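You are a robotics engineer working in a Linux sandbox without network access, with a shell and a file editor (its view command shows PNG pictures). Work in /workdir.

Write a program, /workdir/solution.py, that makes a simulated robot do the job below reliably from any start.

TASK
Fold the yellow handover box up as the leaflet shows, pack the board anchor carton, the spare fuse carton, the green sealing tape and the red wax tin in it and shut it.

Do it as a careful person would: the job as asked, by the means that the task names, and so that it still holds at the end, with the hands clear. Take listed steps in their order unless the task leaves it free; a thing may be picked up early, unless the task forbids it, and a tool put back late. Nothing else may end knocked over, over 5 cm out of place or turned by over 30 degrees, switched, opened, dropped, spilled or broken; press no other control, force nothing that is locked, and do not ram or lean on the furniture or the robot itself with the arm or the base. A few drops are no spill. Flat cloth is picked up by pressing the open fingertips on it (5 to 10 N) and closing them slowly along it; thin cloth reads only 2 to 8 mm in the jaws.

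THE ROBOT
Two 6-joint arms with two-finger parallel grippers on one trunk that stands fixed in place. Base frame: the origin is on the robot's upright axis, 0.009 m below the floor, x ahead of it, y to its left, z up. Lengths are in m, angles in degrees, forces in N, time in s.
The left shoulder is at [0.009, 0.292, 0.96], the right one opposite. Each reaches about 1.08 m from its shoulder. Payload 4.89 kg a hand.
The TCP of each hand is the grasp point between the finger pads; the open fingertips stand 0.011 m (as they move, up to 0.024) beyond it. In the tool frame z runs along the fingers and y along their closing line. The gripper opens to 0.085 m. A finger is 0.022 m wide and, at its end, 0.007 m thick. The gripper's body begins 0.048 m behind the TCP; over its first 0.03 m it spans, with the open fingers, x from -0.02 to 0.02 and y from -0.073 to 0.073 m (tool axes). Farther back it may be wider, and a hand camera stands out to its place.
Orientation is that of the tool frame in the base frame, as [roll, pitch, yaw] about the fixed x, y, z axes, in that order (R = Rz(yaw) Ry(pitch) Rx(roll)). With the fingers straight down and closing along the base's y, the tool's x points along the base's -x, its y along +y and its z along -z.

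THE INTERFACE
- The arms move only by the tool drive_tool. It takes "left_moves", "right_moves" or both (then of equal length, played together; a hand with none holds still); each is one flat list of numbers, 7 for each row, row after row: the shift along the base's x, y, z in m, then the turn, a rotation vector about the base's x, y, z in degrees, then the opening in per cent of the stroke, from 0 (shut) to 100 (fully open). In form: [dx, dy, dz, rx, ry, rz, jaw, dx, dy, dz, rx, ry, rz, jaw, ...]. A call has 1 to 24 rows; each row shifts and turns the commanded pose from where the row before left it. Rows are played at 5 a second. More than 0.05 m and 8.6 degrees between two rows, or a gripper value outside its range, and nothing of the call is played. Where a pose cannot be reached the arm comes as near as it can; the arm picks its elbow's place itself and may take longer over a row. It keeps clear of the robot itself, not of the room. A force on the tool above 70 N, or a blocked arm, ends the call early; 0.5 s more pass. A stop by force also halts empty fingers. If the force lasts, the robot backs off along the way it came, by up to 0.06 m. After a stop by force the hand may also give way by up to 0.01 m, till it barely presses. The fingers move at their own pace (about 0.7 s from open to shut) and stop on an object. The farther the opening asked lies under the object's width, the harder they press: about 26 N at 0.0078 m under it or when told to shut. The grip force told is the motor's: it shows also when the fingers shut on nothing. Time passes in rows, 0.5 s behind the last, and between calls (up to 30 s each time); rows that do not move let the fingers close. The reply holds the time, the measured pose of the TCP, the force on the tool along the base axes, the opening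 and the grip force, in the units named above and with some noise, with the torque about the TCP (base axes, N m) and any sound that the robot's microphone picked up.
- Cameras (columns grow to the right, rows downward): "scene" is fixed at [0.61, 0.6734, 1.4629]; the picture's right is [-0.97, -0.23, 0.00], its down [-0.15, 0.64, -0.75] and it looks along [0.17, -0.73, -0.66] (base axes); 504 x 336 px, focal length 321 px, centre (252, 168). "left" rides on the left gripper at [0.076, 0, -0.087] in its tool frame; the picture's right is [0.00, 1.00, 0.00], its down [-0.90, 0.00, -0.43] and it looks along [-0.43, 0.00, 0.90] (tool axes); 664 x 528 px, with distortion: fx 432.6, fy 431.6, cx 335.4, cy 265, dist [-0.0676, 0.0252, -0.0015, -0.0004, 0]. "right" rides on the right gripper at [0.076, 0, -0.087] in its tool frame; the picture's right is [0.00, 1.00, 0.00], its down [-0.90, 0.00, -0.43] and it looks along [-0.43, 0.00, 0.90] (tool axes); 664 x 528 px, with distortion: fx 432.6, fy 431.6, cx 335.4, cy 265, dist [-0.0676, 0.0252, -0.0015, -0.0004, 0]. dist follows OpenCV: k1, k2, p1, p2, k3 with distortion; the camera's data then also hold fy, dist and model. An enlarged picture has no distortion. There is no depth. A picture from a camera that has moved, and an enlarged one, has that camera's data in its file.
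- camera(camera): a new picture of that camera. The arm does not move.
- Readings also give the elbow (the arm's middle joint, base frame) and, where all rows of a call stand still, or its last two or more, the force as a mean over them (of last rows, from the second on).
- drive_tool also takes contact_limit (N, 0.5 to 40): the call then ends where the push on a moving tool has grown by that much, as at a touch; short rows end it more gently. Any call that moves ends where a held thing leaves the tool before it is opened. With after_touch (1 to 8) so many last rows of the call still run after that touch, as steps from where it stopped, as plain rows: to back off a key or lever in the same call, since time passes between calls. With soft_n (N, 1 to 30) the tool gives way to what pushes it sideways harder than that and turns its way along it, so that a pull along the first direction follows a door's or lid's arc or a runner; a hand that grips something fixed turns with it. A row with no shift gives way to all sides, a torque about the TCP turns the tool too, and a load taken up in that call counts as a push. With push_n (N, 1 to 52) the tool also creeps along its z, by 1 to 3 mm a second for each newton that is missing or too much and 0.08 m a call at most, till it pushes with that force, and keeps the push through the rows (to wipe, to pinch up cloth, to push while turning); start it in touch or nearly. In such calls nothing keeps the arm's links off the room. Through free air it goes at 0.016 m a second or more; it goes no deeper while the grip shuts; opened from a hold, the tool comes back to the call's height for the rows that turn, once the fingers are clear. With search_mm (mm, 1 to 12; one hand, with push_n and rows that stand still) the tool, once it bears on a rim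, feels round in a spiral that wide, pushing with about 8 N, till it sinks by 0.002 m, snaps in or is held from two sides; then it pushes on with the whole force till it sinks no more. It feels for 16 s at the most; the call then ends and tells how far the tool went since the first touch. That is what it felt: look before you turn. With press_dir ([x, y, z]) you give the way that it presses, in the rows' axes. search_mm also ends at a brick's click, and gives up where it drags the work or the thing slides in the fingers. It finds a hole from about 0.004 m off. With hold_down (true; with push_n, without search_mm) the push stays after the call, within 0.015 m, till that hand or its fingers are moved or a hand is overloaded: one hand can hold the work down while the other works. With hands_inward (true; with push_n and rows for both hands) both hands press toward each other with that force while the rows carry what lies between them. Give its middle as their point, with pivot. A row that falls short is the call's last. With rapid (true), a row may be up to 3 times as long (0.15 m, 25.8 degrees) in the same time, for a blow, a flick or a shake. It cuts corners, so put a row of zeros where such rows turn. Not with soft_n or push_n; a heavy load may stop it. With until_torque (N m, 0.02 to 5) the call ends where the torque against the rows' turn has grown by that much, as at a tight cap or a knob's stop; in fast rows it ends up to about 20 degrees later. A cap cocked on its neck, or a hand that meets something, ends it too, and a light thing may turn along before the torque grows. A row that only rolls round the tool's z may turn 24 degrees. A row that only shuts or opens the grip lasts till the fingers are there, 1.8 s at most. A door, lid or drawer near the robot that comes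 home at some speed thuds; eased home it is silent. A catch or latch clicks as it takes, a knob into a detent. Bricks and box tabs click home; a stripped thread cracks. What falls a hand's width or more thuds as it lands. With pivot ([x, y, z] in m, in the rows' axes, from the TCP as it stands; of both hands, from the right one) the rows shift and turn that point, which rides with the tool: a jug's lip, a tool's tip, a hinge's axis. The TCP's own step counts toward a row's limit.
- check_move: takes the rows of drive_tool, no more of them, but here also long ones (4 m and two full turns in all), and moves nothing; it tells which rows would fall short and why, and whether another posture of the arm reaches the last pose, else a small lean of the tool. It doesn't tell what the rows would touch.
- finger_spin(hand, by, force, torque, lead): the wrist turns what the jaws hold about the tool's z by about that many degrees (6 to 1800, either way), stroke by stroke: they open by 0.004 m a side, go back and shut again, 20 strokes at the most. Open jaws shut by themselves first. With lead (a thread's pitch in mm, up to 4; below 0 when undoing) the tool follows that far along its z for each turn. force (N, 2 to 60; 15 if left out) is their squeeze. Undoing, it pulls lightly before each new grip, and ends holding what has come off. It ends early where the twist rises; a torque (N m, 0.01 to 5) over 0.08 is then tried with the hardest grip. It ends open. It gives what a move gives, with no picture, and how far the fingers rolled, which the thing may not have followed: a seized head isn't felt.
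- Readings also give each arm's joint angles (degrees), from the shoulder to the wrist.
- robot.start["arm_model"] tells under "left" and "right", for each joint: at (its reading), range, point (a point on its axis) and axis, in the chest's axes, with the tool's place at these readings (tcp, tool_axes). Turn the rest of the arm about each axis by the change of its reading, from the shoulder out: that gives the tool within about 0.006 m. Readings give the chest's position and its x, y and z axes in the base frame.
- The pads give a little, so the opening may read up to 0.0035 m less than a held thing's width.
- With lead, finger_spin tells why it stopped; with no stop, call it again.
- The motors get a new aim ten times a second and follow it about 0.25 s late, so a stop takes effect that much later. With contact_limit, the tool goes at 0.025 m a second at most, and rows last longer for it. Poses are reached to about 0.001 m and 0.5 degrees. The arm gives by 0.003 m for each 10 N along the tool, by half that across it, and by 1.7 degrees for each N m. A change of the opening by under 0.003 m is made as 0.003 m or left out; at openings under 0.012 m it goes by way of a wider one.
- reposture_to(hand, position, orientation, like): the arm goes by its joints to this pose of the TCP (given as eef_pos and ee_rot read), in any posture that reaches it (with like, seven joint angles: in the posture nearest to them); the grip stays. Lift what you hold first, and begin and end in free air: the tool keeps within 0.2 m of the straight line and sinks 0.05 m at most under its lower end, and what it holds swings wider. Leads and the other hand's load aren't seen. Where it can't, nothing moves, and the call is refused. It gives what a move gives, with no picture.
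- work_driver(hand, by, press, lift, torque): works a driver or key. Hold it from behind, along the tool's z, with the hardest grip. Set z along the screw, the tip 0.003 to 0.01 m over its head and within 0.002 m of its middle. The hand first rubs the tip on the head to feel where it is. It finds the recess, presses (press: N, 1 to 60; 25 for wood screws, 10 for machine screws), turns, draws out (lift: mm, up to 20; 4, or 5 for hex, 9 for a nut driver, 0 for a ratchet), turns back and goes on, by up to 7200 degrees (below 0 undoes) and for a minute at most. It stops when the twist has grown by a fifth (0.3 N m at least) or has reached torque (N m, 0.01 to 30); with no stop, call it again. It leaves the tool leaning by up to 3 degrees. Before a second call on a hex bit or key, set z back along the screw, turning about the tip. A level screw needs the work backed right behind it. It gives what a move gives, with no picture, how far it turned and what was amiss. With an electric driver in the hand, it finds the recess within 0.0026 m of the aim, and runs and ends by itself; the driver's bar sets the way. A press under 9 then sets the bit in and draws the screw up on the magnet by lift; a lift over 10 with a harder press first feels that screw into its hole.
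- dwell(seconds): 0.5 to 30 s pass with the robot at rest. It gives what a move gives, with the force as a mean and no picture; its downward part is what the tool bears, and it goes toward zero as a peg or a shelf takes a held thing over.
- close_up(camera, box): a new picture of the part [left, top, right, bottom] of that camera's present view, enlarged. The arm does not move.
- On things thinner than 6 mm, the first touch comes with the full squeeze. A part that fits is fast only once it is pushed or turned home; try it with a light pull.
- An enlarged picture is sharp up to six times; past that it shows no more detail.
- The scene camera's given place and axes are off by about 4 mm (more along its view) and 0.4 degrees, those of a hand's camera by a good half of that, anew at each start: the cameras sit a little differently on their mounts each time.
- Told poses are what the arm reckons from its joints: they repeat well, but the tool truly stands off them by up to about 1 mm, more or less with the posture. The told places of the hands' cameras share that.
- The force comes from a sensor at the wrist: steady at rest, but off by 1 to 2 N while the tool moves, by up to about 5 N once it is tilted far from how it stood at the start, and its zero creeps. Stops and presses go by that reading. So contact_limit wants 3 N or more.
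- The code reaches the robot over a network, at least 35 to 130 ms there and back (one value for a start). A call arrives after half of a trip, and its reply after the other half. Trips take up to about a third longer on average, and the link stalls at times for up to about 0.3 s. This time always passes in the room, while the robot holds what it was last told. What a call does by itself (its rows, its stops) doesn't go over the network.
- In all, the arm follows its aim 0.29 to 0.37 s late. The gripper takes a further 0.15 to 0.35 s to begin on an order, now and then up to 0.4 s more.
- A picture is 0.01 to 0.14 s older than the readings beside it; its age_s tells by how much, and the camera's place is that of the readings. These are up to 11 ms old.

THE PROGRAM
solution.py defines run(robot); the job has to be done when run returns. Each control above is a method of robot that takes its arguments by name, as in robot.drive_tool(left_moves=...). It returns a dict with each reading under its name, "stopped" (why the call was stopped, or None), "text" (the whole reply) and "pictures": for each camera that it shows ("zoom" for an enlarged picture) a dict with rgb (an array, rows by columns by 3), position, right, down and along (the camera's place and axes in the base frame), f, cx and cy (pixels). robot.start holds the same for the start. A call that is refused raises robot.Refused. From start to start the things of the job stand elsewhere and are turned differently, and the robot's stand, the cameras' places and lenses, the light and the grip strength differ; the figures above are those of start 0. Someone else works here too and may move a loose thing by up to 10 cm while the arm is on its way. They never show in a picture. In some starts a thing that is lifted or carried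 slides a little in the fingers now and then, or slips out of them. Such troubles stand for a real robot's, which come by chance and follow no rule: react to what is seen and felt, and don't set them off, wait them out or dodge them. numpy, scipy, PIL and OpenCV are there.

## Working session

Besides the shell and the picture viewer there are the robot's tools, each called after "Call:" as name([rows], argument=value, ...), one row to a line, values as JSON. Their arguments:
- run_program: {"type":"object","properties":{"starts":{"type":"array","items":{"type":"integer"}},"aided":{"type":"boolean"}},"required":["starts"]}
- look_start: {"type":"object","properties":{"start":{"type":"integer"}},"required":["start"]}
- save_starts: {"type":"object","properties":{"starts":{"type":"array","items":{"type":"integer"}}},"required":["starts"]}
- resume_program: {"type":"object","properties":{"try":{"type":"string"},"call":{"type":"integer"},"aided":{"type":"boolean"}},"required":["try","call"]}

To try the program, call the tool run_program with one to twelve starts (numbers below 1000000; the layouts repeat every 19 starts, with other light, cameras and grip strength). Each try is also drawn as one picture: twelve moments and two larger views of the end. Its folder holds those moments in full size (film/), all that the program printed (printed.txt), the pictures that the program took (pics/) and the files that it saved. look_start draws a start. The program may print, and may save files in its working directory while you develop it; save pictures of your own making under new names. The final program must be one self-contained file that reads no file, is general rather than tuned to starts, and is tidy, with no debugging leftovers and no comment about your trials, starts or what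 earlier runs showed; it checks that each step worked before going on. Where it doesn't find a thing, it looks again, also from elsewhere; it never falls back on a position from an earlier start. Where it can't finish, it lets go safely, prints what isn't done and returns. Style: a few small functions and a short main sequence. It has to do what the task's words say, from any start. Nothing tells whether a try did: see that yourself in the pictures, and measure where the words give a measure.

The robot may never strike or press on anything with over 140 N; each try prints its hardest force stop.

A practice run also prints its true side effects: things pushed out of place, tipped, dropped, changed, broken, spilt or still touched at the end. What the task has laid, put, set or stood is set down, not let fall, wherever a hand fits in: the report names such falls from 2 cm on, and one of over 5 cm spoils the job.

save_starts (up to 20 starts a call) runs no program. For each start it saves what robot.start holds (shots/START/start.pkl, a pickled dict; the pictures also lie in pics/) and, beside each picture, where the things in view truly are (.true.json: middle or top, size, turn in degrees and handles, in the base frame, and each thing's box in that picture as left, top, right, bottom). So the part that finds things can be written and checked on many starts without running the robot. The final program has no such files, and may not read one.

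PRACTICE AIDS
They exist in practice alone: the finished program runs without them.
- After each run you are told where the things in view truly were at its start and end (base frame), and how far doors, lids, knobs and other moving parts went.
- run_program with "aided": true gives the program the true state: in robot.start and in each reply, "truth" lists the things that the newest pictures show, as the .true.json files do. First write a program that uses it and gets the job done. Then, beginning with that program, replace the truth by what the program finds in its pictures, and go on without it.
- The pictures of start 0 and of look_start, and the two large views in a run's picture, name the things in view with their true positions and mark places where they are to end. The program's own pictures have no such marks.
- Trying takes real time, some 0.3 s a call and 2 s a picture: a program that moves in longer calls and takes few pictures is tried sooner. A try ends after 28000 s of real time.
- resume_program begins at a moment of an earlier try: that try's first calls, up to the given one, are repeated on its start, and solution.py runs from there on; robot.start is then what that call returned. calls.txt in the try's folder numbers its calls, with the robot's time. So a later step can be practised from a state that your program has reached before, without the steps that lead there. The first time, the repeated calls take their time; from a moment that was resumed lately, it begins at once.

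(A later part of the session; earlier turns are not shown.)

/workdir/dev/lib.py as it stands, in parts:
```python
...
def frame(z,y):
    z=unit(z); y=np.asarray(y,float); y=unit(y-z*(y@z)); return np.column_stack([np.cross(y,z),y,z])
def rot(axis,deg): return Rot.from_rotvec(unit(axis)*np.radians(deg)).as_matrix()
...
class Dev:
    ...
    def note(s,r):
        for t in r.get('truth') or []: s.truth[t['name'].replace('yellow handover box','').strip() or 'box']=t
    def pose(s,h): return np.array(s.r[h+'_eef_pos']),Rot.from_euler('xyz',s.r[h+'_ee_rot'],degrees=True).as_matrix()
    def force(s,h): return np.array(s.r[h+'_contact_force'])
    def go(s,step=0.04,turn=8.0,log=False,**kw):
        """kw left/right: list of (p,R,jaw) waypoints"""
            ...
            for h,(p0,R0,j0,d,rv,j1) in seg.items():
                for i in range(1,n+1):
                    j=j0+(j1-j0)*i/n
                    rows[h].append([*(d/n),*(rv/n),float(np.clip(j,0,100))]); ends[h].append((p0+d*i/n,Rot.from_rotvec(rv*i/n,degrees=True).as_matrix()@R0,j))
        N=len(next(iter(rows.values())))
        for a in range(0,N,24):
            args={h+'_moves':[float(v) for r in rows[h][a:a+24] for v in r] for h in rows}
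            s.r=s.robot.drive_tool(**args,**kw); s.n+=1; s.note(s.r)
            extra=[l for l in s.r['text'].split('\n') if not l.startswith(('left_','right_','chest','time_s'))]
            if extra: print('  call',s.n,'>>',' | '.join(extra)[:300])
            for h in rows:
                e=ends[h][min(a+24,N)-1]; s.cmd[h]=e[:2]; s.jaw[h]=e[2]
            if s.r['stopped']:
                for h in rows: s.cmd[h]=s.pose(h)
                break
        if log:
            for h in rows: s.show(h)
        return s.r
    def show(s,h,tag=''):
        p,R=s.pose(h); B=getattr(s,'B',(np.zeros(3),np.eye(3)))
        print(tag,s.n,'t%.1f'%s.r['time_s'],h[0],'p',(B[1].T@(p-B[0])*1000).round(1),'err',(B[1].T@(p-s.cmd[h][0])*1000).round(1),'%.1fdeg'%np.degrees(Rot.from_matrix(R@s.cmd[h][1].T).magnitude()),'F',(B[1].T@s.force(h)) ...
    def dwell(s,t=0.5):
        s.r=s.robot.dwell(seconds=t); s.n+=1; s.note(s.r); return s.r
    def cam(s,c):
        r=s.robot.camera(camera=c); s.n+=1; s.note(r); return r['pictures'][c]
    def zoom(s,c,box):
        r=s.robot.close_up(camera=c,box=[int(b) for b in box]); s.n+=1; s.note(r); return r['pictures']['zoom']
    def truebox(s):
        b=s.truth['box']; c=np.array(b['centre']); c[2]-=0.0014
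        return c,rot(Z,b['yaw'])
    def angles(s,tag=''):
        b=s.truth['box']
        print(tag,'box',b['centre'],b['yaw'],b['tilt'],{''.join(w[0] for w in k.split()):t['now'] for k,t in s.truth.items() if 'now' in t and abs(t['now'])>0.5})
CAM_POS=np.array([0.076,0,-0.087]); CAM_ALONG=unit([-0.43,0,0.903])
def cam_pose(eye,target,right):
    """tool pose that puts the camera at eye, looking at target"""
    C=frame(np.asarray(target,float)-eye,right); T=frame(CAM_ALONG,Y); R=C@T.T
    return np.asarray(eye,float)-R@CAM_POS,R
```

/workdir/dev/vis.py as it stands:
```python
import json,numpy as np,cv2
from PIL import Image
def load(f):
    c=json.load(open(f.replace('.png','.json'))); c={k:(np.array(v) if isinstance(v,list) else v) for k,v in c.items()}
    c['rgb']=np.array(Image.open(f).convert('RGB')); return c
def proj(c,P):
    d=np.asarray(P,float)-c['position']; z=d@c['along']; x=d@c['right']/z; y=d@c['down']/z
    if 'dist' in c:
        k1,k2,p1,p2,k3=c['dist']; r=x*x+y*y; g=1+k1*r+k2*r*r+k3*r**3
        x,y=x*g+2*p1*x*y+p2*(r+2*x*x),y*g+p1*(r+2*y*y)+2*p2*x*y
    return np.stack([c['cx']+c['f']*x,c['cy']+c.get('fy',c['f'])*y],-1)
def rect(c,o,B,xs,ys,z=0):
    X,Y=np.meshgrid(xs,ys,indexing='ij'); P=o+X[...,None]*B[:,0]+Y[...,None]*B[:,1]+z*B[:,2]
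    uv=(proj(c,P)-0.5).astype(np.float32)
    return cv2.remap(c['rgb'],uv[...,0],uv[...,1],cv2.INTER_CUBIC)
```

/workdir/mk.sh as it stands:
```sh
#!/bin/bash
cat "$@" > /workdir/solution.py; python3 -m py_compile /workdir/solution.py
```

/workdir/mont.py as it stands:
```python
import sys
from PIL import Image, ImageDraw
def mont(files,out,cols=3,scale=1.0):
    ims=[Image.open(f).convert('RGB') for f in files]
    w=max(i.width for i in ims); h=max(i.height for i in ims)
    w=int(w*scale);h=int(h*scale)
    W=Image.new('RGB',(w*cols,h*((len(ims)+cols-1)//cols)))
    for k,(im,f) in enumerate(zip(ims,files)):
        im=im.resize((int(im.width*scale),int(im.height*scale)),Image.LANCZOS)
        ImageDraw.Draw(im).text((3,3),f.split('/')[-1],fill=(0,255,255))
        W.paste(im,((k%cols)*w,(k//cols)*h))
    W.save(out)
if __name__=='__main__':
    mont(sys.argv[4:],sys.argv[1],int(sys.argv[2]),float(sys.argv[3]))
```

View /workdir/tmp/m.png

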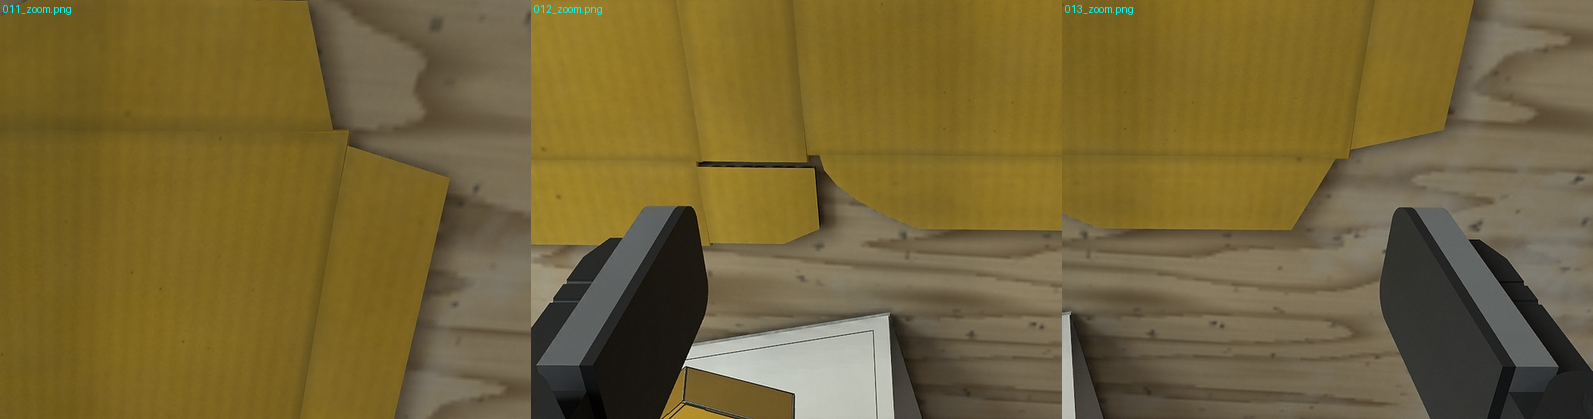

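```bash
cd /workdir; python3 - <<'EOF'
import sys; sys.path.insert(0,'dev')
from vis import *
from lib import rot,Z
o=np.array([0.736,0.188,0.7405]);B=rot(Z,9.7)
xs=np.arange(-0.16,0.16,0.0004);ys=np.arange(-0.22,0.39,0.0004)
acc=np.zeros((len(xs),len(ys),3),np.uint8)
for f in ['002_left','008_left','012_zoom','013_zoom','010_zoom','011_zoom','005_zoom','006_zoom','003_zoom','004_zoom']:
    im=rect(load(f'runs/003_start7/pics/{f}.png'),o,B,xs,ys)
    m=cv2.erode((im.sum(-1)>0).astype(np.uint8),np.ones((7,7)))>0
    if f=='008_left': m&=(ys>0.06)[None]
    acc[m]=im[m]
for y in range(-200,400,20):
    u=int((y/1000+0.22)/0.0004); cv2.line(acc,(u,0),(u,8),(0,0,255)); cv2.putText(acc,str(y),(u-12,20),0,0.35,(0,0,255))
for x in range(-140,160,20):
    u=int((x/1000+0.16)/0.0004); cv2.line(acc,(0,u),(8,u),(0,0,255)); cv2.putText(acc,str(x),(10,u+3),0,0.35,(0,0,255))
Image.fromarray(acc).save('tmp/rect.png')
EOF
python3 mont.py tmp/m.png 3 0.8 runs/003_start7/pics/0{18,21,24,19,25,28}_*.png
```

```text
(no output)
```

View /workdir/tmp/rect.png

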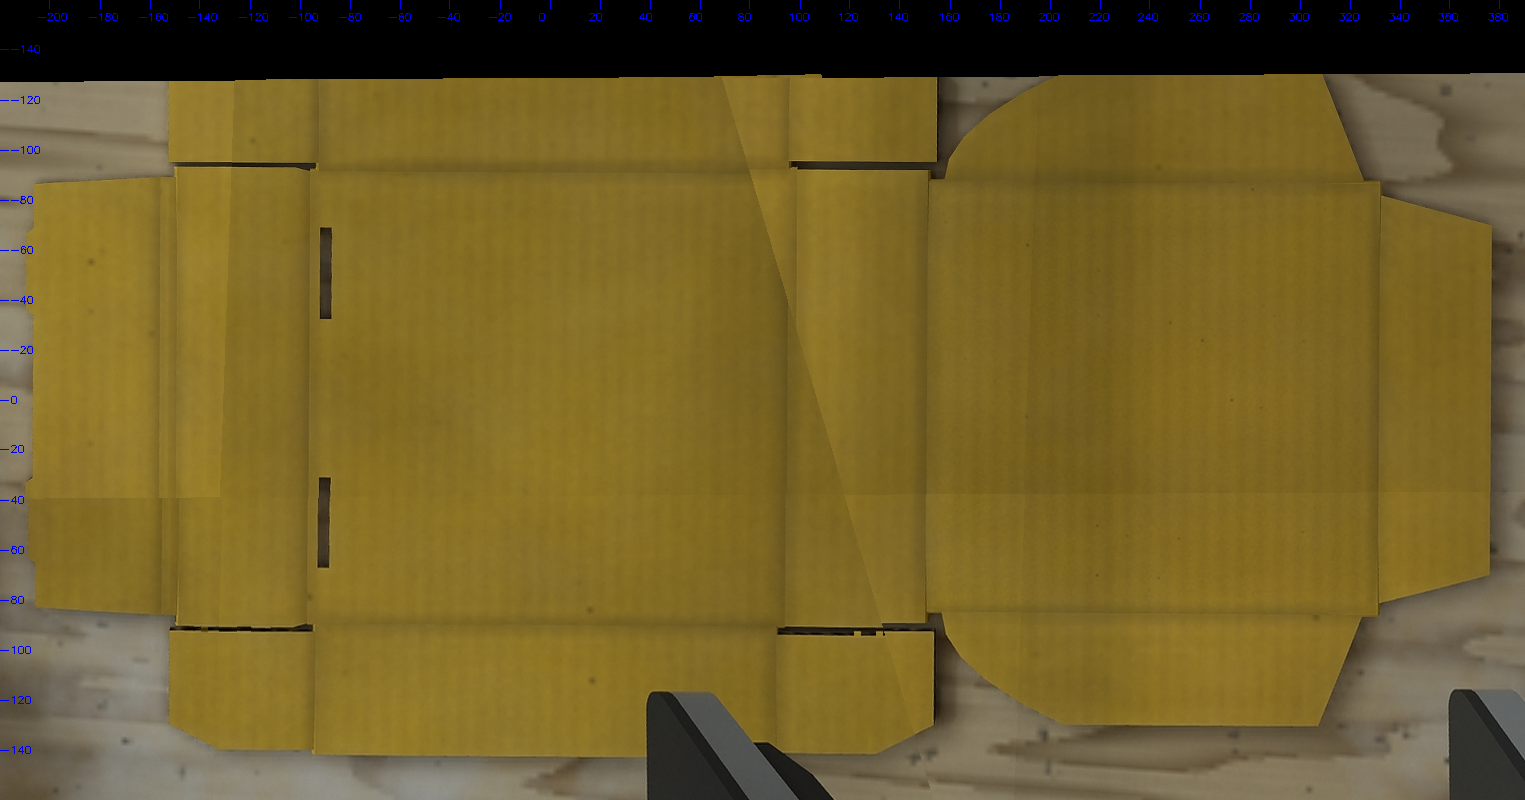

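View /workdir/tmp/m.png

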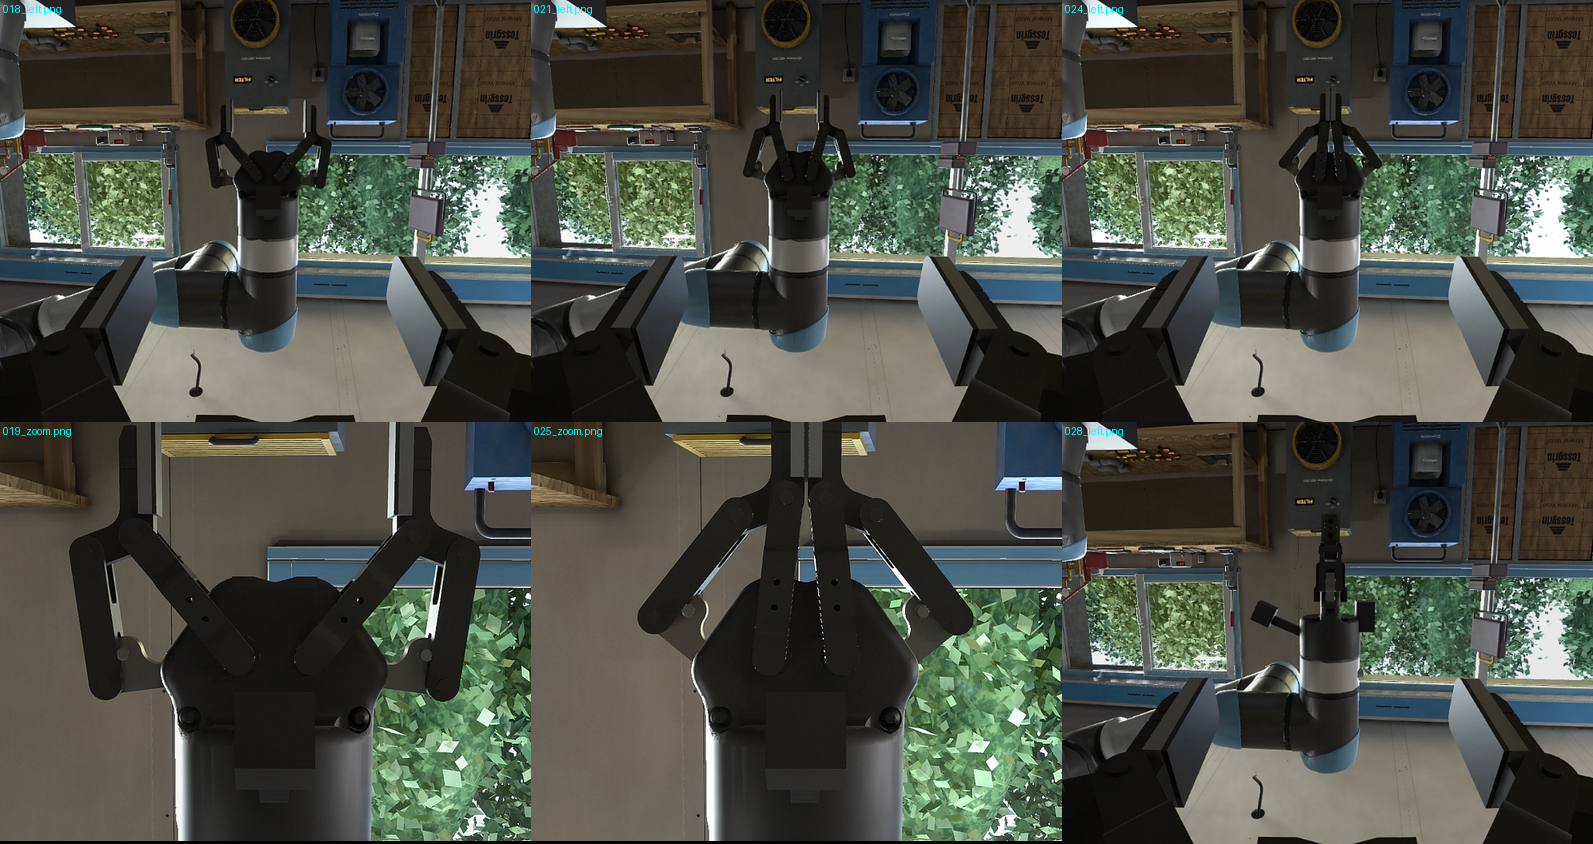

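```bash
cd /workdir; sed -i "s/('left_','right_','chest','time_s')/('left_','right_','chest','time_s','left joints','right joints')/" dev/lib.py
cat > dev/e2.py <<'EOF'
def run(robot):
    d=Dev(robot); c,B=d.truebox(); B=rot(Z,9.7); c=np.array([0.7356,0.1877,c[2]]); d.B=(c,B)
    W=lambda *p: c+B@np.array(p)/1000
    def tip(p,R,j=0): return (W(*p)-0.024*R[:,2],R,j)
    RR=B@frame([0.2,0.5,-1],Y); RL=B@frame(-Z,Y)
    RL=B@frame(-Z,X)
    d.go(left=tip((-160,50,60),RL),right=tip((0,-60,60),RR),log=True)
    d.go(left=tip((-160,50,8),RL),right=tip((0,-60,16),RR),log=True)
    d.go(left=tip((-160,50,-5),RL),step=0.001,contact_limit=4,log=True)
    d.dwell(); d.show('left')
    for z in (2,1,0,-1,-2,3): d.go(left=tip((-160,50,z),RL),log=True)
    d.go(right=[(None,None,0)]*3,push_n=15,hold_down=True,press_dir=[0,0,-1],log=True)
    d.angles()
    d.go(left=tip((-149,50,0.7),RL),log=True)
    d.cam('right');d.cam('scene')
EOF
sed -i 's/-160,50/-165,50/g; s/-149,50/-157,50/' dev/e2.py
./mk.sh dev/lib.py dev/e2.py
```

```text
(no output)
```

Call:
run_program(starts=[7], aided=true)

```text
start 7: the program ran to its end; ended at 15 s after 14 calls; force stops 0; side effects: spares is still touched; picture: runs/004_start7/film.png
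truly, at the start (base frame, m): yellow handover box middle [0.736, 0.188, 0.739], turned 10.0 degrees; board anchor carton middle [0.86, -0.182, 0.76], turned -172.0 degrees; yellow handover box inside top [0.735, 0.189, 0.741], turned 10.0 degrees; spare fuse carton middle [0.942, -0.078, 0.76], turned -166.0 degrees; green sealing tape middle [0.844, -0.097, 0.759], turned -169.0 degrees; red wax tin middle [0.958, -0.163, 0.76], turned -169.0 degrees; yellow handover box lid middle [0.695, 0.426, 0.739], turned to 0.0 degrees (shut 90.0, open 0.0); yellow handover box back wall middle [0.715, 0.309, 0.739], turned to -0.0 degrees (shut 90.0, open 0.0); yellow handover box left lid wing middle [0.588, 0.411, 0.739], turned to 0.0 degrees (shut 90.0, open 0.0); yellow handover box left back ear middle [0.599, 0.289, 0.739], turned to 0.0 degrees (shut 90.0, open 0.0); yellow handover box right lid wing middle [0.801, 0.447, 0.739], turned to 0.0 degrees (shut 90.0, open 0.0); yellow handover box lid flap middle [0.676, 0.537, 0.739], turned to 0.0 degrees (shut 90.0, open 0.0); yellow handover box right back ear middle [0.831, 0.328, 0.739], turned to 0.0 degrees (shut 90.0, open 0.0); yellow handover box left front ear middle [0.64, 0.047, 0.739], turned to -0.0 degrees (shut 90.0, open 0.0); yellow handover box left side middle [0.619, 0.168, 0.739], turned to 0.0 degrees (shut 90.0, open 0.0); yellow handover box inner wall middle [0.766, 0.008, 0.739], turned to -0.0 degrees (shut 90.0, open 0.0)
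truly, at the end (base frame, m): yellow handover box middle [0.736, 0.188, 0.739], turned 10.0 degrees; board anchor carton middle [0.86, -0.182, 0.76], turned -172.0 degrees; yellow handover box inside top [0.735, 0.19, 0.741], turned 10.0 degrees; spare fuse carton middle [0.942, -0.078, 0.76], turned -166.0 degrees; green sealing tape middle [0.844, -0.097, 0.759], turned -169.0 degrees; red wax tin middle [0.958, -0.163, 0.76], turned -169.0 degrees; yellow handover box front wall middle [0.756, 0.066, 0.739], turned to 0.0 degrees (shut 90.0, open 0.0); yellow handover box left side middle [0.619, 0.168, 0.739], turned to 0.0 degrees (shut 90.0, open 0.0); yellow handover box left back ear middle [0.599, 0.289, 0.739], turned to 0.0 degrees (shut 90.0, open 0.0); yellow handover box wall top middle [0.762, 0.037, 0.739], turned to -0.0 degrees (shut 90.0, open 0.0); yellow handover box inner wall middle [0.766, 0.008, 0.739], turned to -0.0 degrees (shut 90.0, open 0.0); yellow handover box left front ear middle [0.64, 0.047, 0.739], turned to 0.0 degrees (shut 90.0, open 0.0); yellow handover box right front ear middle [0.873, 0.087, 0.739], turned to 0.0 degrees (shut 90.0, open 0.0); yellow handover box right side middle [0.852, 0.208, 0.739], turned to 0.0 degrees (shut 90.0, open 0.0); yellow handover box back wall middle [0.715, 0.309, 0.739], turned to -0.0 degrees (shut 90.0, open 0.0); yellow handover box left lid wing middle [0.588, 0.411, 0.739], turned to 0.0 degrees (shut 90.0, open 0.0)
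truly, parts that move: yellow handover box lid turns from 90 (shut) to 0 (open) degrees: 0 at the start, 0 to 0 on the way, 0 at the end; yellow handover box back wall turns from 90 (shut) to 0 (open) degrees: -0 at the start, -0 to -0 on the way, -0 at the end; yellow handover box left lid wing turns from 90 (shut) to 0 (open) degrees: 0 at the start, 0 to 0 on the way, 0 at the end; yellow handover box left back ear turns from 90 (shut) to 0 (open) degrees: 0 at the start, 0 to 0 on the way, 0 at the end; yellow handover box right lid wing turns from 90 (shut) to 0 (open) degrees: 0 at the start, 0 to 0 on the way, 0 at the end; yellow handover box lid flap turns from 90 (shut) to 0 (open) degrees: 0 at the start, 0 to 0 on the way, 0 at the end; yellow handover box right back ear turns from 90 (shut) to 0 (open) degrees: 0 at the start, 0 to 0 on the way, 0 at the end; yellow handover box left front ear turns from 90 (shut) to 0 (open) degrees: -0 at the start, -0 to -0 on the way, 0 at the end
 1 t2.9 l p [-165.4   50.9   84.7] err [-0.4  0.9  0.7] 0.3deg F [ 0.3 -0.1  0.5] T [0.   0.06 0.01] op 0.0 33.9
 1 t2.9 r p [ -4.4 -71.   81.1] err [-0.2 -0.4 -0. ] 0.3deg F [-0.8 -0.1  1.1] T [-0.05 -0.07 -0.07] op 0.0 34.1
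 2 t3.9 l p [-164.9   50.7   32.1] err [0.1 0.7 0.1] 0.1deg F [-0.1  0.2  0.6] T [-0.02  0.    0.01] op 0.0 34.2
 2 t3.9 r p [ -4.3 -71.2  37.5] err [-0.  -0.6  0.4] 0.1deg F [-0.8 -0.6  1.9] T [-0.07 -0.01 -0.05] op 0.0 33.7
  call 3 >> stopped in row 11 (left hand): the force on the tool changed by as much as was asked; the commanded pose now lies on the row's line, as far along as the tool got
 3 t6.7 l p [-164.9   51.    24.1] err [0. 0. 0.] 0.0deg F [0.  0.1 0.5] T [-0.03 -0.    0.02] op 0.0 33.8
 4 t7.7 l p [-164.9   51.    24.1] err [0. 0. 0.] 0.0deg F [-0.1 -0.3  0.3] T [0.02 0.01 0.03] op 0.0 33.7
 5 t8.6 l p [-165.6   49.9   26.4] err [-0.6 -0.1  0.4] 0.1deg F [-0.1  0.3  0.5] T [-0.04 -0.01  0.  ] op 0.0 33.4
 6 t9.5 l p [-164.5   49.3   25.4] err [ 0.5 -0.7  0.4] 0.1deg F [-0.1 -0.2  0. ] T [ 0.02 -0.02  0.02] op 0.0 33.7
 7 t10.4 l p [-164.6   49.4   24.4] err [ 0.4 -0.6  0.4] 0.1deg F [ 0.2 -0.1  0.5] T [0.02 0.03 0.  ] op 0.0 33.8
 8 t11.2 l p [-164.5   49.4   24.3] err [ 0.5 -0.6  1.3] 0.1deg F [ 0.3 -0.1  2.8] T [0.01 0.05 0.02] op 0.0 33.6
 9 t12.2 l p [-164.6   49.4   24.3] err [ 0.4 -0.6  2.3] 0.3deg F [ 1.5 -1.3  5.3] T [ 0.02 -0.    0.  ] op 0.0 33.7
 10 t13.1 l p [-164.5   49.5   27.1] err [ 0.5 -0.5  0.1] 0.1deg F [0.2 0.1 0.2] T [0.01 0.03 0.  ] op 0.0 34.1
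 11 t14.4 r p [ -3.9 -71.2  28. ] err [ 0.3 -0.6 -9.1] 0.1deg F [-1.3 -0.4  4.3] T [-0.02  0.   -0.04] op 0.0 33.7
 box [0.736, 0.188, 0.739] 10.0 0 {}
 12 t15.2 l p [-157.3   49.4   24.9] err [-0.3 -0.6  0.2] 0.1deg F [-0.  -0.1  0.8] T [ 0.01 -0.    0.01] op 0.0 34.3
```

```bash
cd /workdir; cat > dev/e3.py <<'EOF'
def run(robot):
    d=Dev(robot); c,B=d.truebox(); B=rot(Z,9.7); c=np.array([0.7356,0.1877,c[2]]); d.B=(c,B)
    W=lambda *p: c+B@np.array(p)/1000
    def tip(p,R,j=0): return (W(*p)-0.0243*R[:,2],R,j)
    RR=B@frame([0.2,0.5,-1],Y)
    RL=B@frame(-Z,X)
    d.go(left=tip((-165,50,60),RL),right=tip((0,-60,60),RR))
    d.go(left=tip((-160,50,0.3),RL),right=tip((0,-60,10),RR),log=True)
    d.go(right=tip((0,-60,-1),RR),step=0.003,log=True)
    d.cam('right')
    for x in (-155,-154,-153,-152,-151.5,-151):
        d.go(left=tip((x,50,0.3),RL),log=True); d.angles()
    # card edge at radius r about hinge (-91.5,1.4)
    for a in (2,5,10,15,20,25,30,35,40,45,50,60):
        r=51.5; s,co=np.sin(np.radians(a)),np.cos(np.radians(a))
        d.go(left=tip((-91.5-r*co-8,50,1.4+r*s-1.1),RL),step=0.002,log=True); d.angles(a)
    d.cam('right')
    d.go(left=tip((-165,50,70),RL),step=0.01,log=True); d.angles(a)
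    for i in range(3):
        d.dwell(3); d.cam('right'); d.angles()
EOF
./mk.sh dev/lib.py dev/e3.py
```

```text
(no output)
```

Call:
run_program(starts=[7], aided=true)

```text
start 7: the program ran to its end; ended at 39 s after 30 calls; force stops 0; side effects: spares is still touched; picture: runs/005_start7/film.png
truly, at the start (base frame, m): yellow handover box middle [0.736, 0.188, 0.739], turned 10.0 degrees; board anchor carton middle [0.86, -0.182, 0.76], turned -172.0 degrees; yellow handover box inside top [0.735, 0.189, 0.741], turned 10.0 degrees; spare fuse carton middle [0.942, -0.078, 0.76], turned -166.0 degrees; green sealing tape middle [0.844, -0.097, 0.759], turned -169.0 degrees; red wax tin middle [0.958, -0.163, 0.76], turned -169.0 degrees; yellow handover box lid middle [0.695, 0.426, 0.739], turned to 0.0 degrees (shut 90.0, open 0.0); yellow handover box back wall middle [0.715, 0.309, 0.739], turned to -0.0 degrees (shut 90.0, open 0.0); yellow handover box left lid wing middle [0.588, 0.411, 0.739], turned to 0.0 degrees (shut 90.0, open 0.0); yellow handover box left back ear middle [0.599, 0.289, 0.739], turned to 0.0 degrees (shut 90.0, open 0.0); yellow handover box right lid wing middle [0.801, 0.447, 0.739], turned to 0.0 degrees (shut 90.0, open 0.0); yellow handover box lid flap middle [0.676, 0.537, 0.739], turned to 0.0 degrees (shut 90.0, open 0.0); yellow handover box right back ear middle [0.831, 0.328, 0.739], turned to 0.0 degrees (shut 90.0, open 0.0); yellow handover box left front ear middle [0.64, 0.047, 0.739], turned to -0.0 degrees (shut 90.0, open 0.0); yellow handover box left side middle [0.619, 0.168, 0.739], turned to 0.0 degrees (shut 90.0, open 0.0); yellow handover box inner wall middle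 [0.766, 0.008, 0.739], turned to -0.0 degrees (shut 90.0, open 0.0)
truly, at the end (base frame, m): yellow handover box middle [0.736, 0.188, 0.739], turned 10.0 degrees; board anchor carton middle [0.86, -0.182, 0.76], turned -172.0 degrees; yellow handover box inside top [0.736, 0.19, 0.741], turned 10.0 degrees; spare fuse carton middle [0.942, -0.078, 0.76], turned -166.0 degrees; green sealing tape middle [0.844, -0.097, 0.759], turned -169.0 degrees; red wax tin middle [0.958, -0.163, 0.76], turned -169.0 degrees; yellow handover box front wall middle [0.757, 0.066, 0.739], turned to 0.0 degrees (shut 90.0, open 0.0); yellow handover box wall top middle [0.762, 0.037, 0.739], turned to -0.0 degrees (shut 90.0, open 0.0); yellow handover box inner wall middle [0.767, 0.008, 0.739], turned to -0.0 degrees (shut 90.0, open 0.0); yellow handover box left side middle [0.619, 0.168, 0.739], turned to 0.0 degrees (shut 90.0, open 0.0); yellow handover box left back ear middle [0.599, 0.289, 0.739], turned to 0.0 degrees (shut 90.0, open 0.0); yellow handover box left front ear middle [0.64, 0.047, 0.739], turned to 0.0 degrees (shut 90.0, open 0.0); yellow handover box right front ear middle [0.873, 0.087, 0.739], turned to 0.0 degrees (shut 90.0, open 0.0); yellow handover box right side middle [0.852, 0.208, 0.739], turned to 0.0 degrees (shut 90.0, open 0.0); yellow handover box back wall middle [0.715, 0.309, 0.739], turned to 0.0 degrees (shut 90.0, open 0.0); yellow handover box left lid wing middle [0.588, 0.411, 0.739], turned to 0.0 degrees (shut 90.0, open 0.0)
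truly, parts that move: yellow handover box lid turns from 90 (shut) to 0 (open) degrees: 0 at the start, 0 to 0 on the way, 0 at the end; yellow handover box back wall turns from 90 (shut) to 0 (open) degrees: -0 at the start, -0 to -0 on the way, 0 at the end; yellow handover box left lid wing turns from 90 (shut) to 0 (open) degrees: 0 at the start, 0 to 0 on the way, 0 at the end; yellow handover box left back ear turns from 90 (shut) to 0 (open) degrees: 0 at the start, 0 to 0 on the way, 0 at the end; yellow handover box right lid wing turns from 90 (shut) to 0 (open) degrees: 0 at the start, 0 to 0 on the way, 0 at the end; yellow handover box lid flap turns from 90 (shut) to 0 (open) degrees: 0 at the start, 0 to 0 on the way, 0 at the end; yellow handover box right back ear turns from 90 (shut) to 0 (open) degrees: 0 at the start, 0 to 0 on the way, 0 at the end; yellow handover box left front ear turns from 90 (shut) to 0 (open) degrees: -0 at the start, -0 to -0 on the way, 0 at the end
 -0.06  0.  ] op 0.0 34.3
 box [0.736, 0.188, 0.739] 10.0 0 {}
 9 t9.9 l p [-152.3   50.4   24.7] err [-0.8  0.4  0.1] 0.1deg F [-0.3 -0.5  0.7] T [ 0.05 -0.05 -0.01] op 0.0 33.4
 box [0.736, 0.188, 0.739] 10.0 0 {}
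 10 t10.8 l p [-151.    50.9   25.1] err [0.  0.9 0.5] 0.1deg F [-0.1 -0.2  0.6] T [ 0.01 -0.01  0.  ] op 0.0 33.7
 box [0.736, 0.188, 0.739] 10.0 0 {}
 11 t11.7 l p [-151.5   50.8   26.4] err [-0.5  0.8  0. ] 0.1deg F [ 0.3 -0.2  0.2] T [0.03 0.04 0.  ] op 0.0 33.6
2 box [0.736, 0.188, 0.739] 10.0 0 {}
 12 t12.7 l p [-151.1   50.3   28.9] err [-0.3  0.3 -0.2] 0.1deg F [ 0.1 -0.   0.1] T [-0.01  0.02  0.  ] op 0.0 33.9
5 box [0.736, 0.188, 0.739] 10.0 0 {}
 13 t14.0 l p [-150.4   50.5   33.7] err [-0.2  0.5  0.2] 0.2deg F [ 0.4 -0.3  0.1] T [ 0.04  0.05 -0.01] op 0.0 34.1
10 box [0.736, 0.188, 0.739] 10.0 0 {}
 14 t15.3 l p [-149.5   50.5   38.1] err [-0.3  0.5  0.2] 0.1deg F [-0.4 -0.2  0.2] T [ 0.02 -0.06 -0.01] op 0.0 33.3
15 box [0.736, 0.188, 0.739] 10.0 0 {}
 15 t16.6 l p [-148.1   50.5   42.5] err [-0.2  0.5  0.3] 0.1deg F [-0.2  0.1  0.5] T [-0.02 -0.03  0.  ] op 0.0 33.4
20 box [0.736, 0.188, 0.739] 10.0 0 {}
 16 t17.9 l p [-146.3   50.6   46.1] err [-0.1  0.6 -0.3] 0.1deg F [0.  0.  0.5] T [-0.01  0.01  0.02] op 0.0 34.2
25 box [0.736, 0.188, 0.739] 10.0 0 {}
 17 t19.1 l p [-145.    50.3   50.4] err [-0.9  0.3  0. ] 0.1deg F [ 0.1 -0.2  0.1] T [ 0.03  0.01 -0.02] op 0.0 33.8
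30 box [0.736, 0.188, 0.739] 10.0 0 {}
 18 t20.4 l p [-141.6   50.4   54.2] err [0.1 0.4 0.1] 0.2deg F [-0.1  0.2  0.5] T [-0.02 -0.02  0.  ] op 0.0 33.7
35 box [0.736, 0.188, 0.739] 10.0 0 {}
 19 t21.7 l p [-138.7   50.4   58. ] err [0.3 0.4 0.3] 0.2deg F [0.  0.  0.4] T [-0.02 -0.02  0.01] op 0.0 34.1
40 box [0.736, 0.188, 0.739] 10.0 0 {}
 20 t22.9 l p [-136.    50.5   61.5] err [-0.1  0.5  0.5] 0.1deg F [ 0.2 -0.2  0.4] T [ 0.02  0.02 -0.01] op 0.0 33.7
45 box [0.736, 0.188, 0.739] 10.0 0 {}
 21 t24.2 l p [-132.6   50.8   64.2] err [-0.   0.8  0.1] 0.1deg F [-0.3 -0.   0.9] T [ 0.   -0.04  0.01] op 0.0 33.6
50 box [0.736, 0.188, 0.739] 10.0 0 {}
 22 t25.9 l p [-125.4   50.8   69.6] err [-0.2  0.8  0.4] 0.1deg F [-0.1 -0.1  0.3] T [ 0.01 -0.01 -0.01] op 0.0 33.7
60 box [0.736, 0.188, 0.739] 10.0 0 {}
 24 t27.6 l p [-164.7   50.9   94.1] err [ 0.3  0.9 -0.2] 0.2deg F [0.2 0.2 0.1] T [-0.02  0.05  0.  ] op 0.0 33.7
60 box [0.736, 0.188, 0.739] 10.0 0 {}
 box [0.736, 0.188, 0.739] 10.0 0 {}
 box [0.736, 0.188, 0.739] 10.0 0 {}
 box [0.736, 0.188, 0.739] 10.0 0 {}
```

```bash
cd /workdir; head -22 $(ls -d runs/* | tail -1)/printed.txt
```

```text
 2 t3.9 l p [-159.8   50.3   24.8] err [0.2 0.3 0.2] 0.1deg F [0.  0.2 0.5] T [-0.03  0.01  0.  ] op 0.0 34.2
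 2 t3.9 r p [ -4.2 -71.2  31.4] err [ 0.1 -0.5  0. ] 0.1deg F [-0.7 -0.5  1.9] T [-0.07 -0.01 -0.04] op 0.0 33.7
 3 t5.4 r p [ -3.8 -71.5  26.9] err [ 0.5 -0.8  6.5] 0.3deg F [-4.  -1.  13.9] T [ 0.01  0.12 -0.05] op 0.0 33.7
 5 t6.4 l p [-155.1   50.5   24.8] err [-0.1  0.5  0.2] 0.1deg F [0.5 0.2 0.7] T [-0.06  0.06 -0.02] op 0.0 33.7
 box [0.736, 0.188, 0.739] 10.0 0 {}
 6 t7.3 l p [-154.    50.8   24.5] err [-0.   0.8 -0.1] 0.1deg F [-0.3 -0.8  1.3] T [ 0.09 -0.06  0.  ] op 0.0 34.0
 box [0.736, 0.188, 0.739] 10.0 0 {}
 7 t8.2 l p [-153.3   50.2   24.5] err [-0.3  0.2 -0.1] 0.1deg F [-0.3  0.1  1.4] T [-0.04 -0.05 -0.01] op 0.0 33.8
 box [0.736, 0.188, 0.739] 10.0 0 {}
 8 t9.0 l p [-152.2   50.4   24.7] err [-0.2  0.4  0.1] 0.1deg F [-0.3 -0.1  0.6] T [ 0.01 -0.06  0.  ] op 0.0 34.3
 box [0.736, 0.188, 0.739] 10.0 0 {}
 9 t9.9 l p [-152.3   50.4   24.7] err [-0.8  0.4  0.1] 0.1deg F [-0.3 -0.5  0.7] T [ 0.05 -0.05 -0.01] op 0.0 33.4
 box [0.736, 0.188, 0.739] 10.0 0 {}
 10 t10.8 l p [-151.    50.9   25.1] err [0.  0.9 0.5] 0.1deg F [-0.1 -0.2  0.6] T [ 0.01 -0.01  0.  ] op 0.0 33.7
 box [0.736, 0.188, 0.739] 10.0 0 {}
 11 t11.7 l p [-151.5   50.8   26.4] err [-0.5  0.8  0. ] 0.1deg F [ 0.3 -0.2  0.2] T [0.03 0.04 0.  ] op 0.0 33.6
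2 box [0.736, 0.188, 0.739] 10.0 0 {}
 12 t12.7 l p [-151.1   50.3   28.9] err [-0.3  0.3 -0.2] 0.1deg F [ 0.1 -0.   0.1] T [-0.01  0.02  0.  ] op 0.0 33.9
5 box [0.736, 0.188, 0.739] 10.0 0 {}
 13 t14.0 l p [-150.4   50.5   33.7] err [-0.2  0.5  0.2] 0.2deg F [ 0.4 -0.3  0.1] T [ 0.04  0.05 -0.01] op 0.0 34.1
10 box [0.736, 0.188, 0.739] 10.0 0 {}
 14 t15.3 l p [-149.5   50.5   38.1] err [-0.3  0.5  0.2] 0.1deg F [-0.4 -0.2  0.2] T [ 0.02 -0.06 -0.01] op 0.0 33.3
```

```bash
cd /workdir; cat >> dev/lib.py <<'EOF'
import builtins
def print(*a):
    with open('log.txt','a') as f: builtins.print(*a,file=f)
EOF
python3 - <<'EOF'
s=open('dev/lib.py').read()
a=s.index("    def show(s,h"); b=s.index("    def dwell")
s=s[:a]+'''    def show(s,h,tag=''):
        p,R=s.pose(h); B=getattr(s,'B',(np.zeros(3),np.eye(3))); f=lambda v,n=1:','.join('%.*f'%(n,x) for x in v)
        print(tag,s.n,h[0],'tip',f(B[1].T@(p+0.0243*R[:,2]-B[0])*1000),'err',f(B[1].T@(p-s.cmd[h][0])*1000),'F',f(B[1].T@s.force(h)),'op',round(s.r[h+'_opening']*1000,1),s.ang())
    def ang(s):
        b=s.truth.get('box')
        if not b: return ''
        B=getattr(s,'B',(np.zeros(3),np.eye(3))); q=B[1].T@(np.array(b['centre'])-B[0])*1000
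        return '| %.0f,%.0f,%.0f y%d t%d '%(*q,b['yaw'],b['tilt'])+' '.join(''.join(w[0] for w in k.split())+'=%d'%t['now'] for k,t in s.truth.items() if 'now' in t and abs(t['now'])>0.5 and k in s.fresh)
'''+s[b:]
s=s.replace("""        for t in r.get('truth') or []: s.truth[""","""        if r.get('truth'): s.fresh={t['name'].replace('yellow handover box','').strip() for t in r['truth']}
        for t in r.get('truth') or []: s.truth[""")
a=s.index("    def angles(s"); b=s.index("CAM_POS=")
s=s[:a]+"    def angles(s,tag=''): print(tag,s.n,s.ang())\n"+s[b:]
open('dev/lib.py','w').write(s)
EOF
cat > dev/e3.py <<'EOF'
def run(robot):
    d=Dev(robot); c,B=d.truebox(); B=rot(Z,9.7); c=np.array([0.7356,0.1877,c[2]]); d.B=(c,B)
    W=lambda *p: c+B@np.array(p)/1000
    def tip(p,R,j=0): return (W(*p)-0.0243*R[:,2],R,j)
    RR=B@frame([0.2,0.5,-1],Y)
    RL=B@frame(-Z,X)
    d.go(left=tip((-165,30,60),RL),right=tip((0,-20,60),RR))
    d.go(left=tip((-155,30,0.3),RL),right=tip((0,-20,10),RR),log=True)
    d.go(right=tip((0,-20,-3),RR),step=0.003,log=True)
    d.cam('right')
    for x in np.arange(-152,-140,1):
        d.go(left=tip((x,30,0.3),RL),log=True)
        if (B.T@d.force('left'))[0]<-4: break
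    t=-x-91.5-51.5
    for a in (2,5,10,15,20,25,30,35,40,45,50,60):
        r=51.5; s,co=np.sin(np.radians(a)),np.cos(np.radians(a))
        d.go(left=tip((-91.5-r*co-t,30,1.4+r*s-1.1),RL),step=0.002); d.show('left',a)
    d.cam('right')
    d.go(left=tip((-165,30,70),RL),step=0.01,log=True)
    for i in range(2):
        d.dwell(3); d.cam('right'); d.angles()
EOF
./mk.sh dev/lib.py dev/e3.py; cat > lg <<'EOF'
#!/bin/bash
cat $(ls -d /workdir/runs/* | tail -${1:-1} | head -1)/log.txt
EOF
chmod +x lg
```

```text
(no output)
```

Call:
run_program(starts=[7], aided=true)

```text
start 7: the program ran to its end; ended at 41 s after 34 calls; force stops 0; side effects: spares is still touched; picture: runs/006_start7/film.png
truly, at the start (base frame, m): yellow handover box middle [0.736, 0.188, 0.739], turned 10.0 degrees; board anchor carton middle [0.86, -0.182, 0.76], turned -172.0 degrees; yellow handover box inside top [0.735, 0.189, 0.741], turned 10.0 degrees; spare fuse carton middle [0.942, -0.078, 0.76], turned -166.0 degrees; green sealing tape middle [0.844, -0.097, 0.759], turned -169.0 degrees; red wax tin middle [0.958, -0.163, 0.76], turned -169.0 degrees; yellow handover box lid middle [0.695, 0.426, 0.739], turned to 0.0 degrees (shut 90.0, open 0.0); yellow handover box back wall middle [0.715, 0.309, 0.739], turned to -0.0 degrees (shut 90.0, open 0.0); yellow handover box left lid wing middle [0.588, 0.411, 0.739], turned to 0.0 degrees (shut 90.0, open 0.0); yellow handover box left back ear middle [0.599, 0.289, 0.739], turned to 0.0 degrees (shut 90.0, open 0.0); yellow handover box right lid wing middle [0.801, 0.447, 0.739], turned to 0.0 degrees (shut 90.0, open 0.0); yellow handover box lid flap middle [0.676, 0.537, 0.739], turned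 to 0.0 degrees (shut 90.0, open 0.0); yellow handover box right back ear middle [0.831, 0.328, 0.739], turned to 0.0 degrees (shut 90.0, open 0.0); yellow handover box left front ear middle [0.64, 0.047, 0.739], turned to -0.0 degrees (shut 90.0, open 0.0); yellow handover box left side middle [0.619, 0.168, 0.739], turned to 0.0 degrees (shut 90.0, open 0.0); yellow handover box inner wall middle [0.766, 0.008, 0.739], turned to -0.0 degrees (shut 90.0, open 0.0)
truly, at the end (base frame, m): yellow handover box middle [0.736, 0.188, 0.739], turned 10.0 degrees; board anchor carton middle [0.86, -0.182, 0.76], turned -172.0 degrees; yellow handover box inside top [0.736, 0.19, 0.741], turned 10.0 degrees; spare fuse carton middle [0.942, -0.078, 0.76], turned -166.0 degrees; green sealing tape middle [0.844, -0.097, 0.759], turned -169.0 degrees; red wax tin middle [0.958, -0.163, 0.76], turned -169.0 degrees; yellow handover box front wall middle [0.757, 0.066, 0.739], turned to 0.0 degrees (shut 90.0, open 0.0); yellow handover box left side middle [0.62, 0.168, 0.739], turned to 0.0 degrees (shut 90.0, open 0.0); yellow handover box wall top middle [0.762, 0.037, 0.739], turned to -0.0 degrees (shut 90.0, open 0.0); yellow handover box right side middle [0.853, 0.208, 0.739], turned to 0.0 degrees (shut 90.0, open 0.0); yellow handover box left back ear middle [0.599, 0.289, 0.739], turned to 0.0 degrees (shut 90.0, open 0.0); yellow handover box left front ear middle [0.64, 0.047, 0.739], turned to 0.0 degrees (shut 90.0, open 0.0); yellow handover box inner wall middle [0.767, 0.008, 0.739], turned to -0.0 degrees (shut 90.0, open 0.0); yellow handover box back wall middle [0.716, 0.31, 0.739], turned to 0.0 degrees (shut 90.0, open 0.0); yellow handover box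 right front ear middle [0.873, 0.087, 0.739], turned to -0.0 degrees (shut 90.0, open 0.0); yellow handover box right back ear middle [0.832, 0.329, 0.739], turned to 0.0 degrees (shut 90.0, open 0.0)
truly, parts that move: yellow handover box lid turns from 90 (shut) to 0 (open) degrees: 0 at the start, 0 to 0 on the way, 0 at the end; yellow handover box back wall turns from 90 (shut) to 0 (open) degrees: -0 at the start, -0 to -0 on the way, 0 at the end; yellow handover box left lid wing turns from 90 (shut) to 0 (open) degrees: 0 at the start, 0 to 0 on the way, 0 at the end; yellow handover box left back ear turns from 90 (shut) to 0 (open) degrees: 0 at the start, 0 to 0 on the way, 0 at the end; yellow handover box right lid wing turns from 90 (shut) to 0 (open) degrees: 0 at the start, 0 to 0 on the way, 0 at the end; yellow handover box lid flap turns from 90 (shut) to 0 (open) degrees: 0 at the start, 0 to 0 on the way, 0 at the end; yellow handover box right back ear turns from 90 (shut) to 0 (open) degrees: 0 at the start, 0 to 0 on the way, 0 at the end; yellow handover box left front ear turns from 90 (shut) to 0 (open) degrees: -0 at the start, -0 to -0 on the way, 0 at the end
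```

```bash
cd /workdir; ./lg
```

```text
 2 l tip -155.1,30.0,0.2 err -0.2,0.1,-0.1 F -0.7,-0.1,0.2 op 0.0 | 0,0,1 y10 t0 
 2 r tip -0.6,-19.8,10.2 err -0.6,0.2,0.2 F -0.4,-0.7,1.2 op 0.0 | 0,0,1 y10 t0 
 3 r tip -0.4,-20.2,5.5 err -0.4,-0.3,8.4 F -5.3,-2.1,17.7 op 0.0 | 0,0,1 y10 t0 
 5 l tip -151.8,30.1,0.7 err 0.1,0.1,0.4 F -0.4,-0.1,0.5 op 0.0 | 0,0,1 y10 t0 
 6 l tip -151.9,30.1,0.6 err -1.0,0.1,0.3 F -0.6,-0.5,0.5 op 0.0 | 0,0,1 y10 t0 
 7 l tip -150.2,30.2,0.2 err -0.3,0.2,-0.1 F -0.3,-0.4,0.6 op 0.0 | 0,0,1 y10 t0 
 8 l tip -149.5,30.1,0.8 err -0.6,0.1,0.5 F -1.1,-0.3,1.9 op 0.0 | 0,0,1 y10 t0 
 9 l tip -148.4,30.2,1.7 err -0.5,0.3,1.4 F -2.3,0.1,3.6 op 0.0 | 0,0,1 y10 t0 
 10 l tip -147.6,30.2,2.4 err -0.7,0.2,2.1 F -2.5,-0.1,4.7 op 0.0 | 0,0,1 y10 t0 
 11 l tip -146.9,30.4,2.5 err -1.0,0.4,2.2 F -2.9,-0.1,4.7 op 0.0 | 0,0,1 y10 t0 
 12 l tip -146.0,30.3,2.6 err -1.1,0.3,2.3 F -3.2,-0.2,4.6 op 0.0 | 0,0,1 y10 t0 
 13 l tip -144.9,30.0,2.5 err -0.9,0.0,2.2 F -3.3,0.8,5.5 op 0.0 | 0,0,1 y10 t0 
 14 l tip -144.5,30.0,2.5 err -1.5,0.1,2.2 F -3.1,0.0,5.1 op 0.0 | 0,0,1 y10 t0 
 15 l tip -142.5,30.2,2.8 err -0.5,0.2,2.5 F -3.6,-0.6,5.5 op 0.0 | 0,0,1 y10 t0 
 16 l tip -142.4,30.3,2.8 err -1.4,0.3,2.5 F -3.5,-0.1,5.4 op 0.0 | 0,0,1 y10 t0 
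2 17 l tip -141.7,30.7,3.0 err -0.8,0.7,0.9 F -1.5,-0.6,2.9 op 0.0 | 0,0,1 y10 t0 
5 18 l tip -141.0,30.8,5.0 err -0.3,0.8,0.2 F -0.8,-0.4,-0.1 op 0.0 | 0,0,1 y10 t0 
10 19 l tip -141.0,30.4,9.9 err -0.9,0.4,0.7 F -0.5,-0.1,0.3 op 0.0 | 0,0,1 y10 t0 
15 20 l tip -138.8,30.8,14.0 err 0.4,0.8,0.4 F 0.4,-0.3,0.3 op 0.0 | 0,0,1 y10 t0 
20 21 l tip -138.4,30.6,18.0 err -0.6,0.7,0.1 F -0.1,-0.1,0.1 op 0.0 | 0,0,1 y10 t0 
25 22 l tip -136.4,30.1,22.7 err -0.3,0.1,0.6 F 0.3,0.4,-0.2 op 0.0 | 0,0,1 y10 t0 
30 23 l tip -134.0,30.8,26.8 err -0.0,0.8,0.7 F -0.1,-0.3,-0.2 op 0.0 | 0,0,1 y10 t0 
35 24 l tip -131.4,30.8,30.5 err 0.2,0.8,0.7 F -0.2,0.0,0.6 op 0.0 | 0,0,1 y10 t0 
40 25 l tip -129.5,30.4,34.3 err -0.7,0.5,0.9 F 0.0,0.1,0.2 op 0.0 | 0,0,1 y10 t0 
45 26 l tip -126.3,30.7,37.0 err -0.5,0.7,0.3 F 0.1,-0.4,0.6 op 0.0 | 0,0,1 y10 t0 
50 27 l tip -122.2,30.9,40.3 err 0.3,1.0,0.5 F -0.2,0.0,0.9 op 0.0 | 0,0,1 y10 t0 
60 28 l tip -115.4,30.8,45.3 err -0.2,0.8,0.4 F -0.2,-0.2,0.4 op 0.0 | 0,0,1 y10 t0 
 30 l tip -165.3,30.6,70.3 err -0.4,0.6,0.3 F 0.3,-0.4,0.8 op 0.0 | 0,0,1 y10 t0 
 32 | 0,0,1 y10 t0 
 34 | 0,0,1 y10 t0 
```

```bash
cd /workdir; cat > dev/e4.py <<'EOF'
def run(robot):
    d=Dev(robot); c,B=d.truebox(); B=rot(Z,9.7); c=np.array([0.7356,0.1877,c[2]]); d.B=(c,B)
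    W=lambda *p: c+B@np.array(p)/1000
    def tip(p,R,j=0): return (W(*p)-0.0243*R[:,2],R,j)
    def pad(p,R,sg): return (W(*p)-0.011*R[:,2]-sg*0.0425*R[:,1],R,100)
    P=np.array([0.55,-0.1,1.05])
    p,R=cam_pose(P+[0,0.22,-0.015],P+[0,0,-0.015],X)
    d.go(right=(P,frame(-Z,X),20),left=[(p+[0,0.1,0.05],R,100),(p,R,100)])
    d.zoom('left',(275,215,395,315))
    d.go(right=(P,frame(-Z,X+Y),20));d.zoom('left',(275,215,395,315))
    d.go(right=(P,frame(-Z,Y),20));d.zoom('left',(275,215,395,315))
    RR=B@frame([0.2,0.5,-1],Y)
    RL=B@rot(Y,-8)@frame(-Z,X)
    d.go(left=(p+[0,0.15,0.0],R,100))
    d.go(left=pad((-165,50,60),RL,-1),right=tip((20,-50,60),RR))
    d.go(left=pad((-150,50,0.3),RL,-1),right=tip((20,-50,10),RR),log=True)
    d.go(right=tip((20,-50,-5),RR),step=0.003,log=True)
    d.cam('right')
    for x in np.arange(-146,-135,1):
        d.go(left=pad((x,50,0.0),RL,-1)); d.show('left',x)
        if (B.T@d.force('left'))[0]<-3: break
    r=-x-91.5
    for a in (2,5,10,15,20,25,30,35,40,45,50,60):
        s,co=np.sin(np.radians(a)),np.cos(np.radians(a))
        d.go(left=pad((-91.5-r*co,50,1.4+r*s-1.4),RL,-1),step=0.002); d.show('left',a)
    d.cam('right')
    d.go(left=pad((-165,50,70),RL,-1),step=0.01,log=True)
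    for i in range(2):
        d.dwell(3); d.cam('right'); d.angles()
EOF
./mk.sh dev/lib.py dev/e4.py
```

```text
(no output)
```

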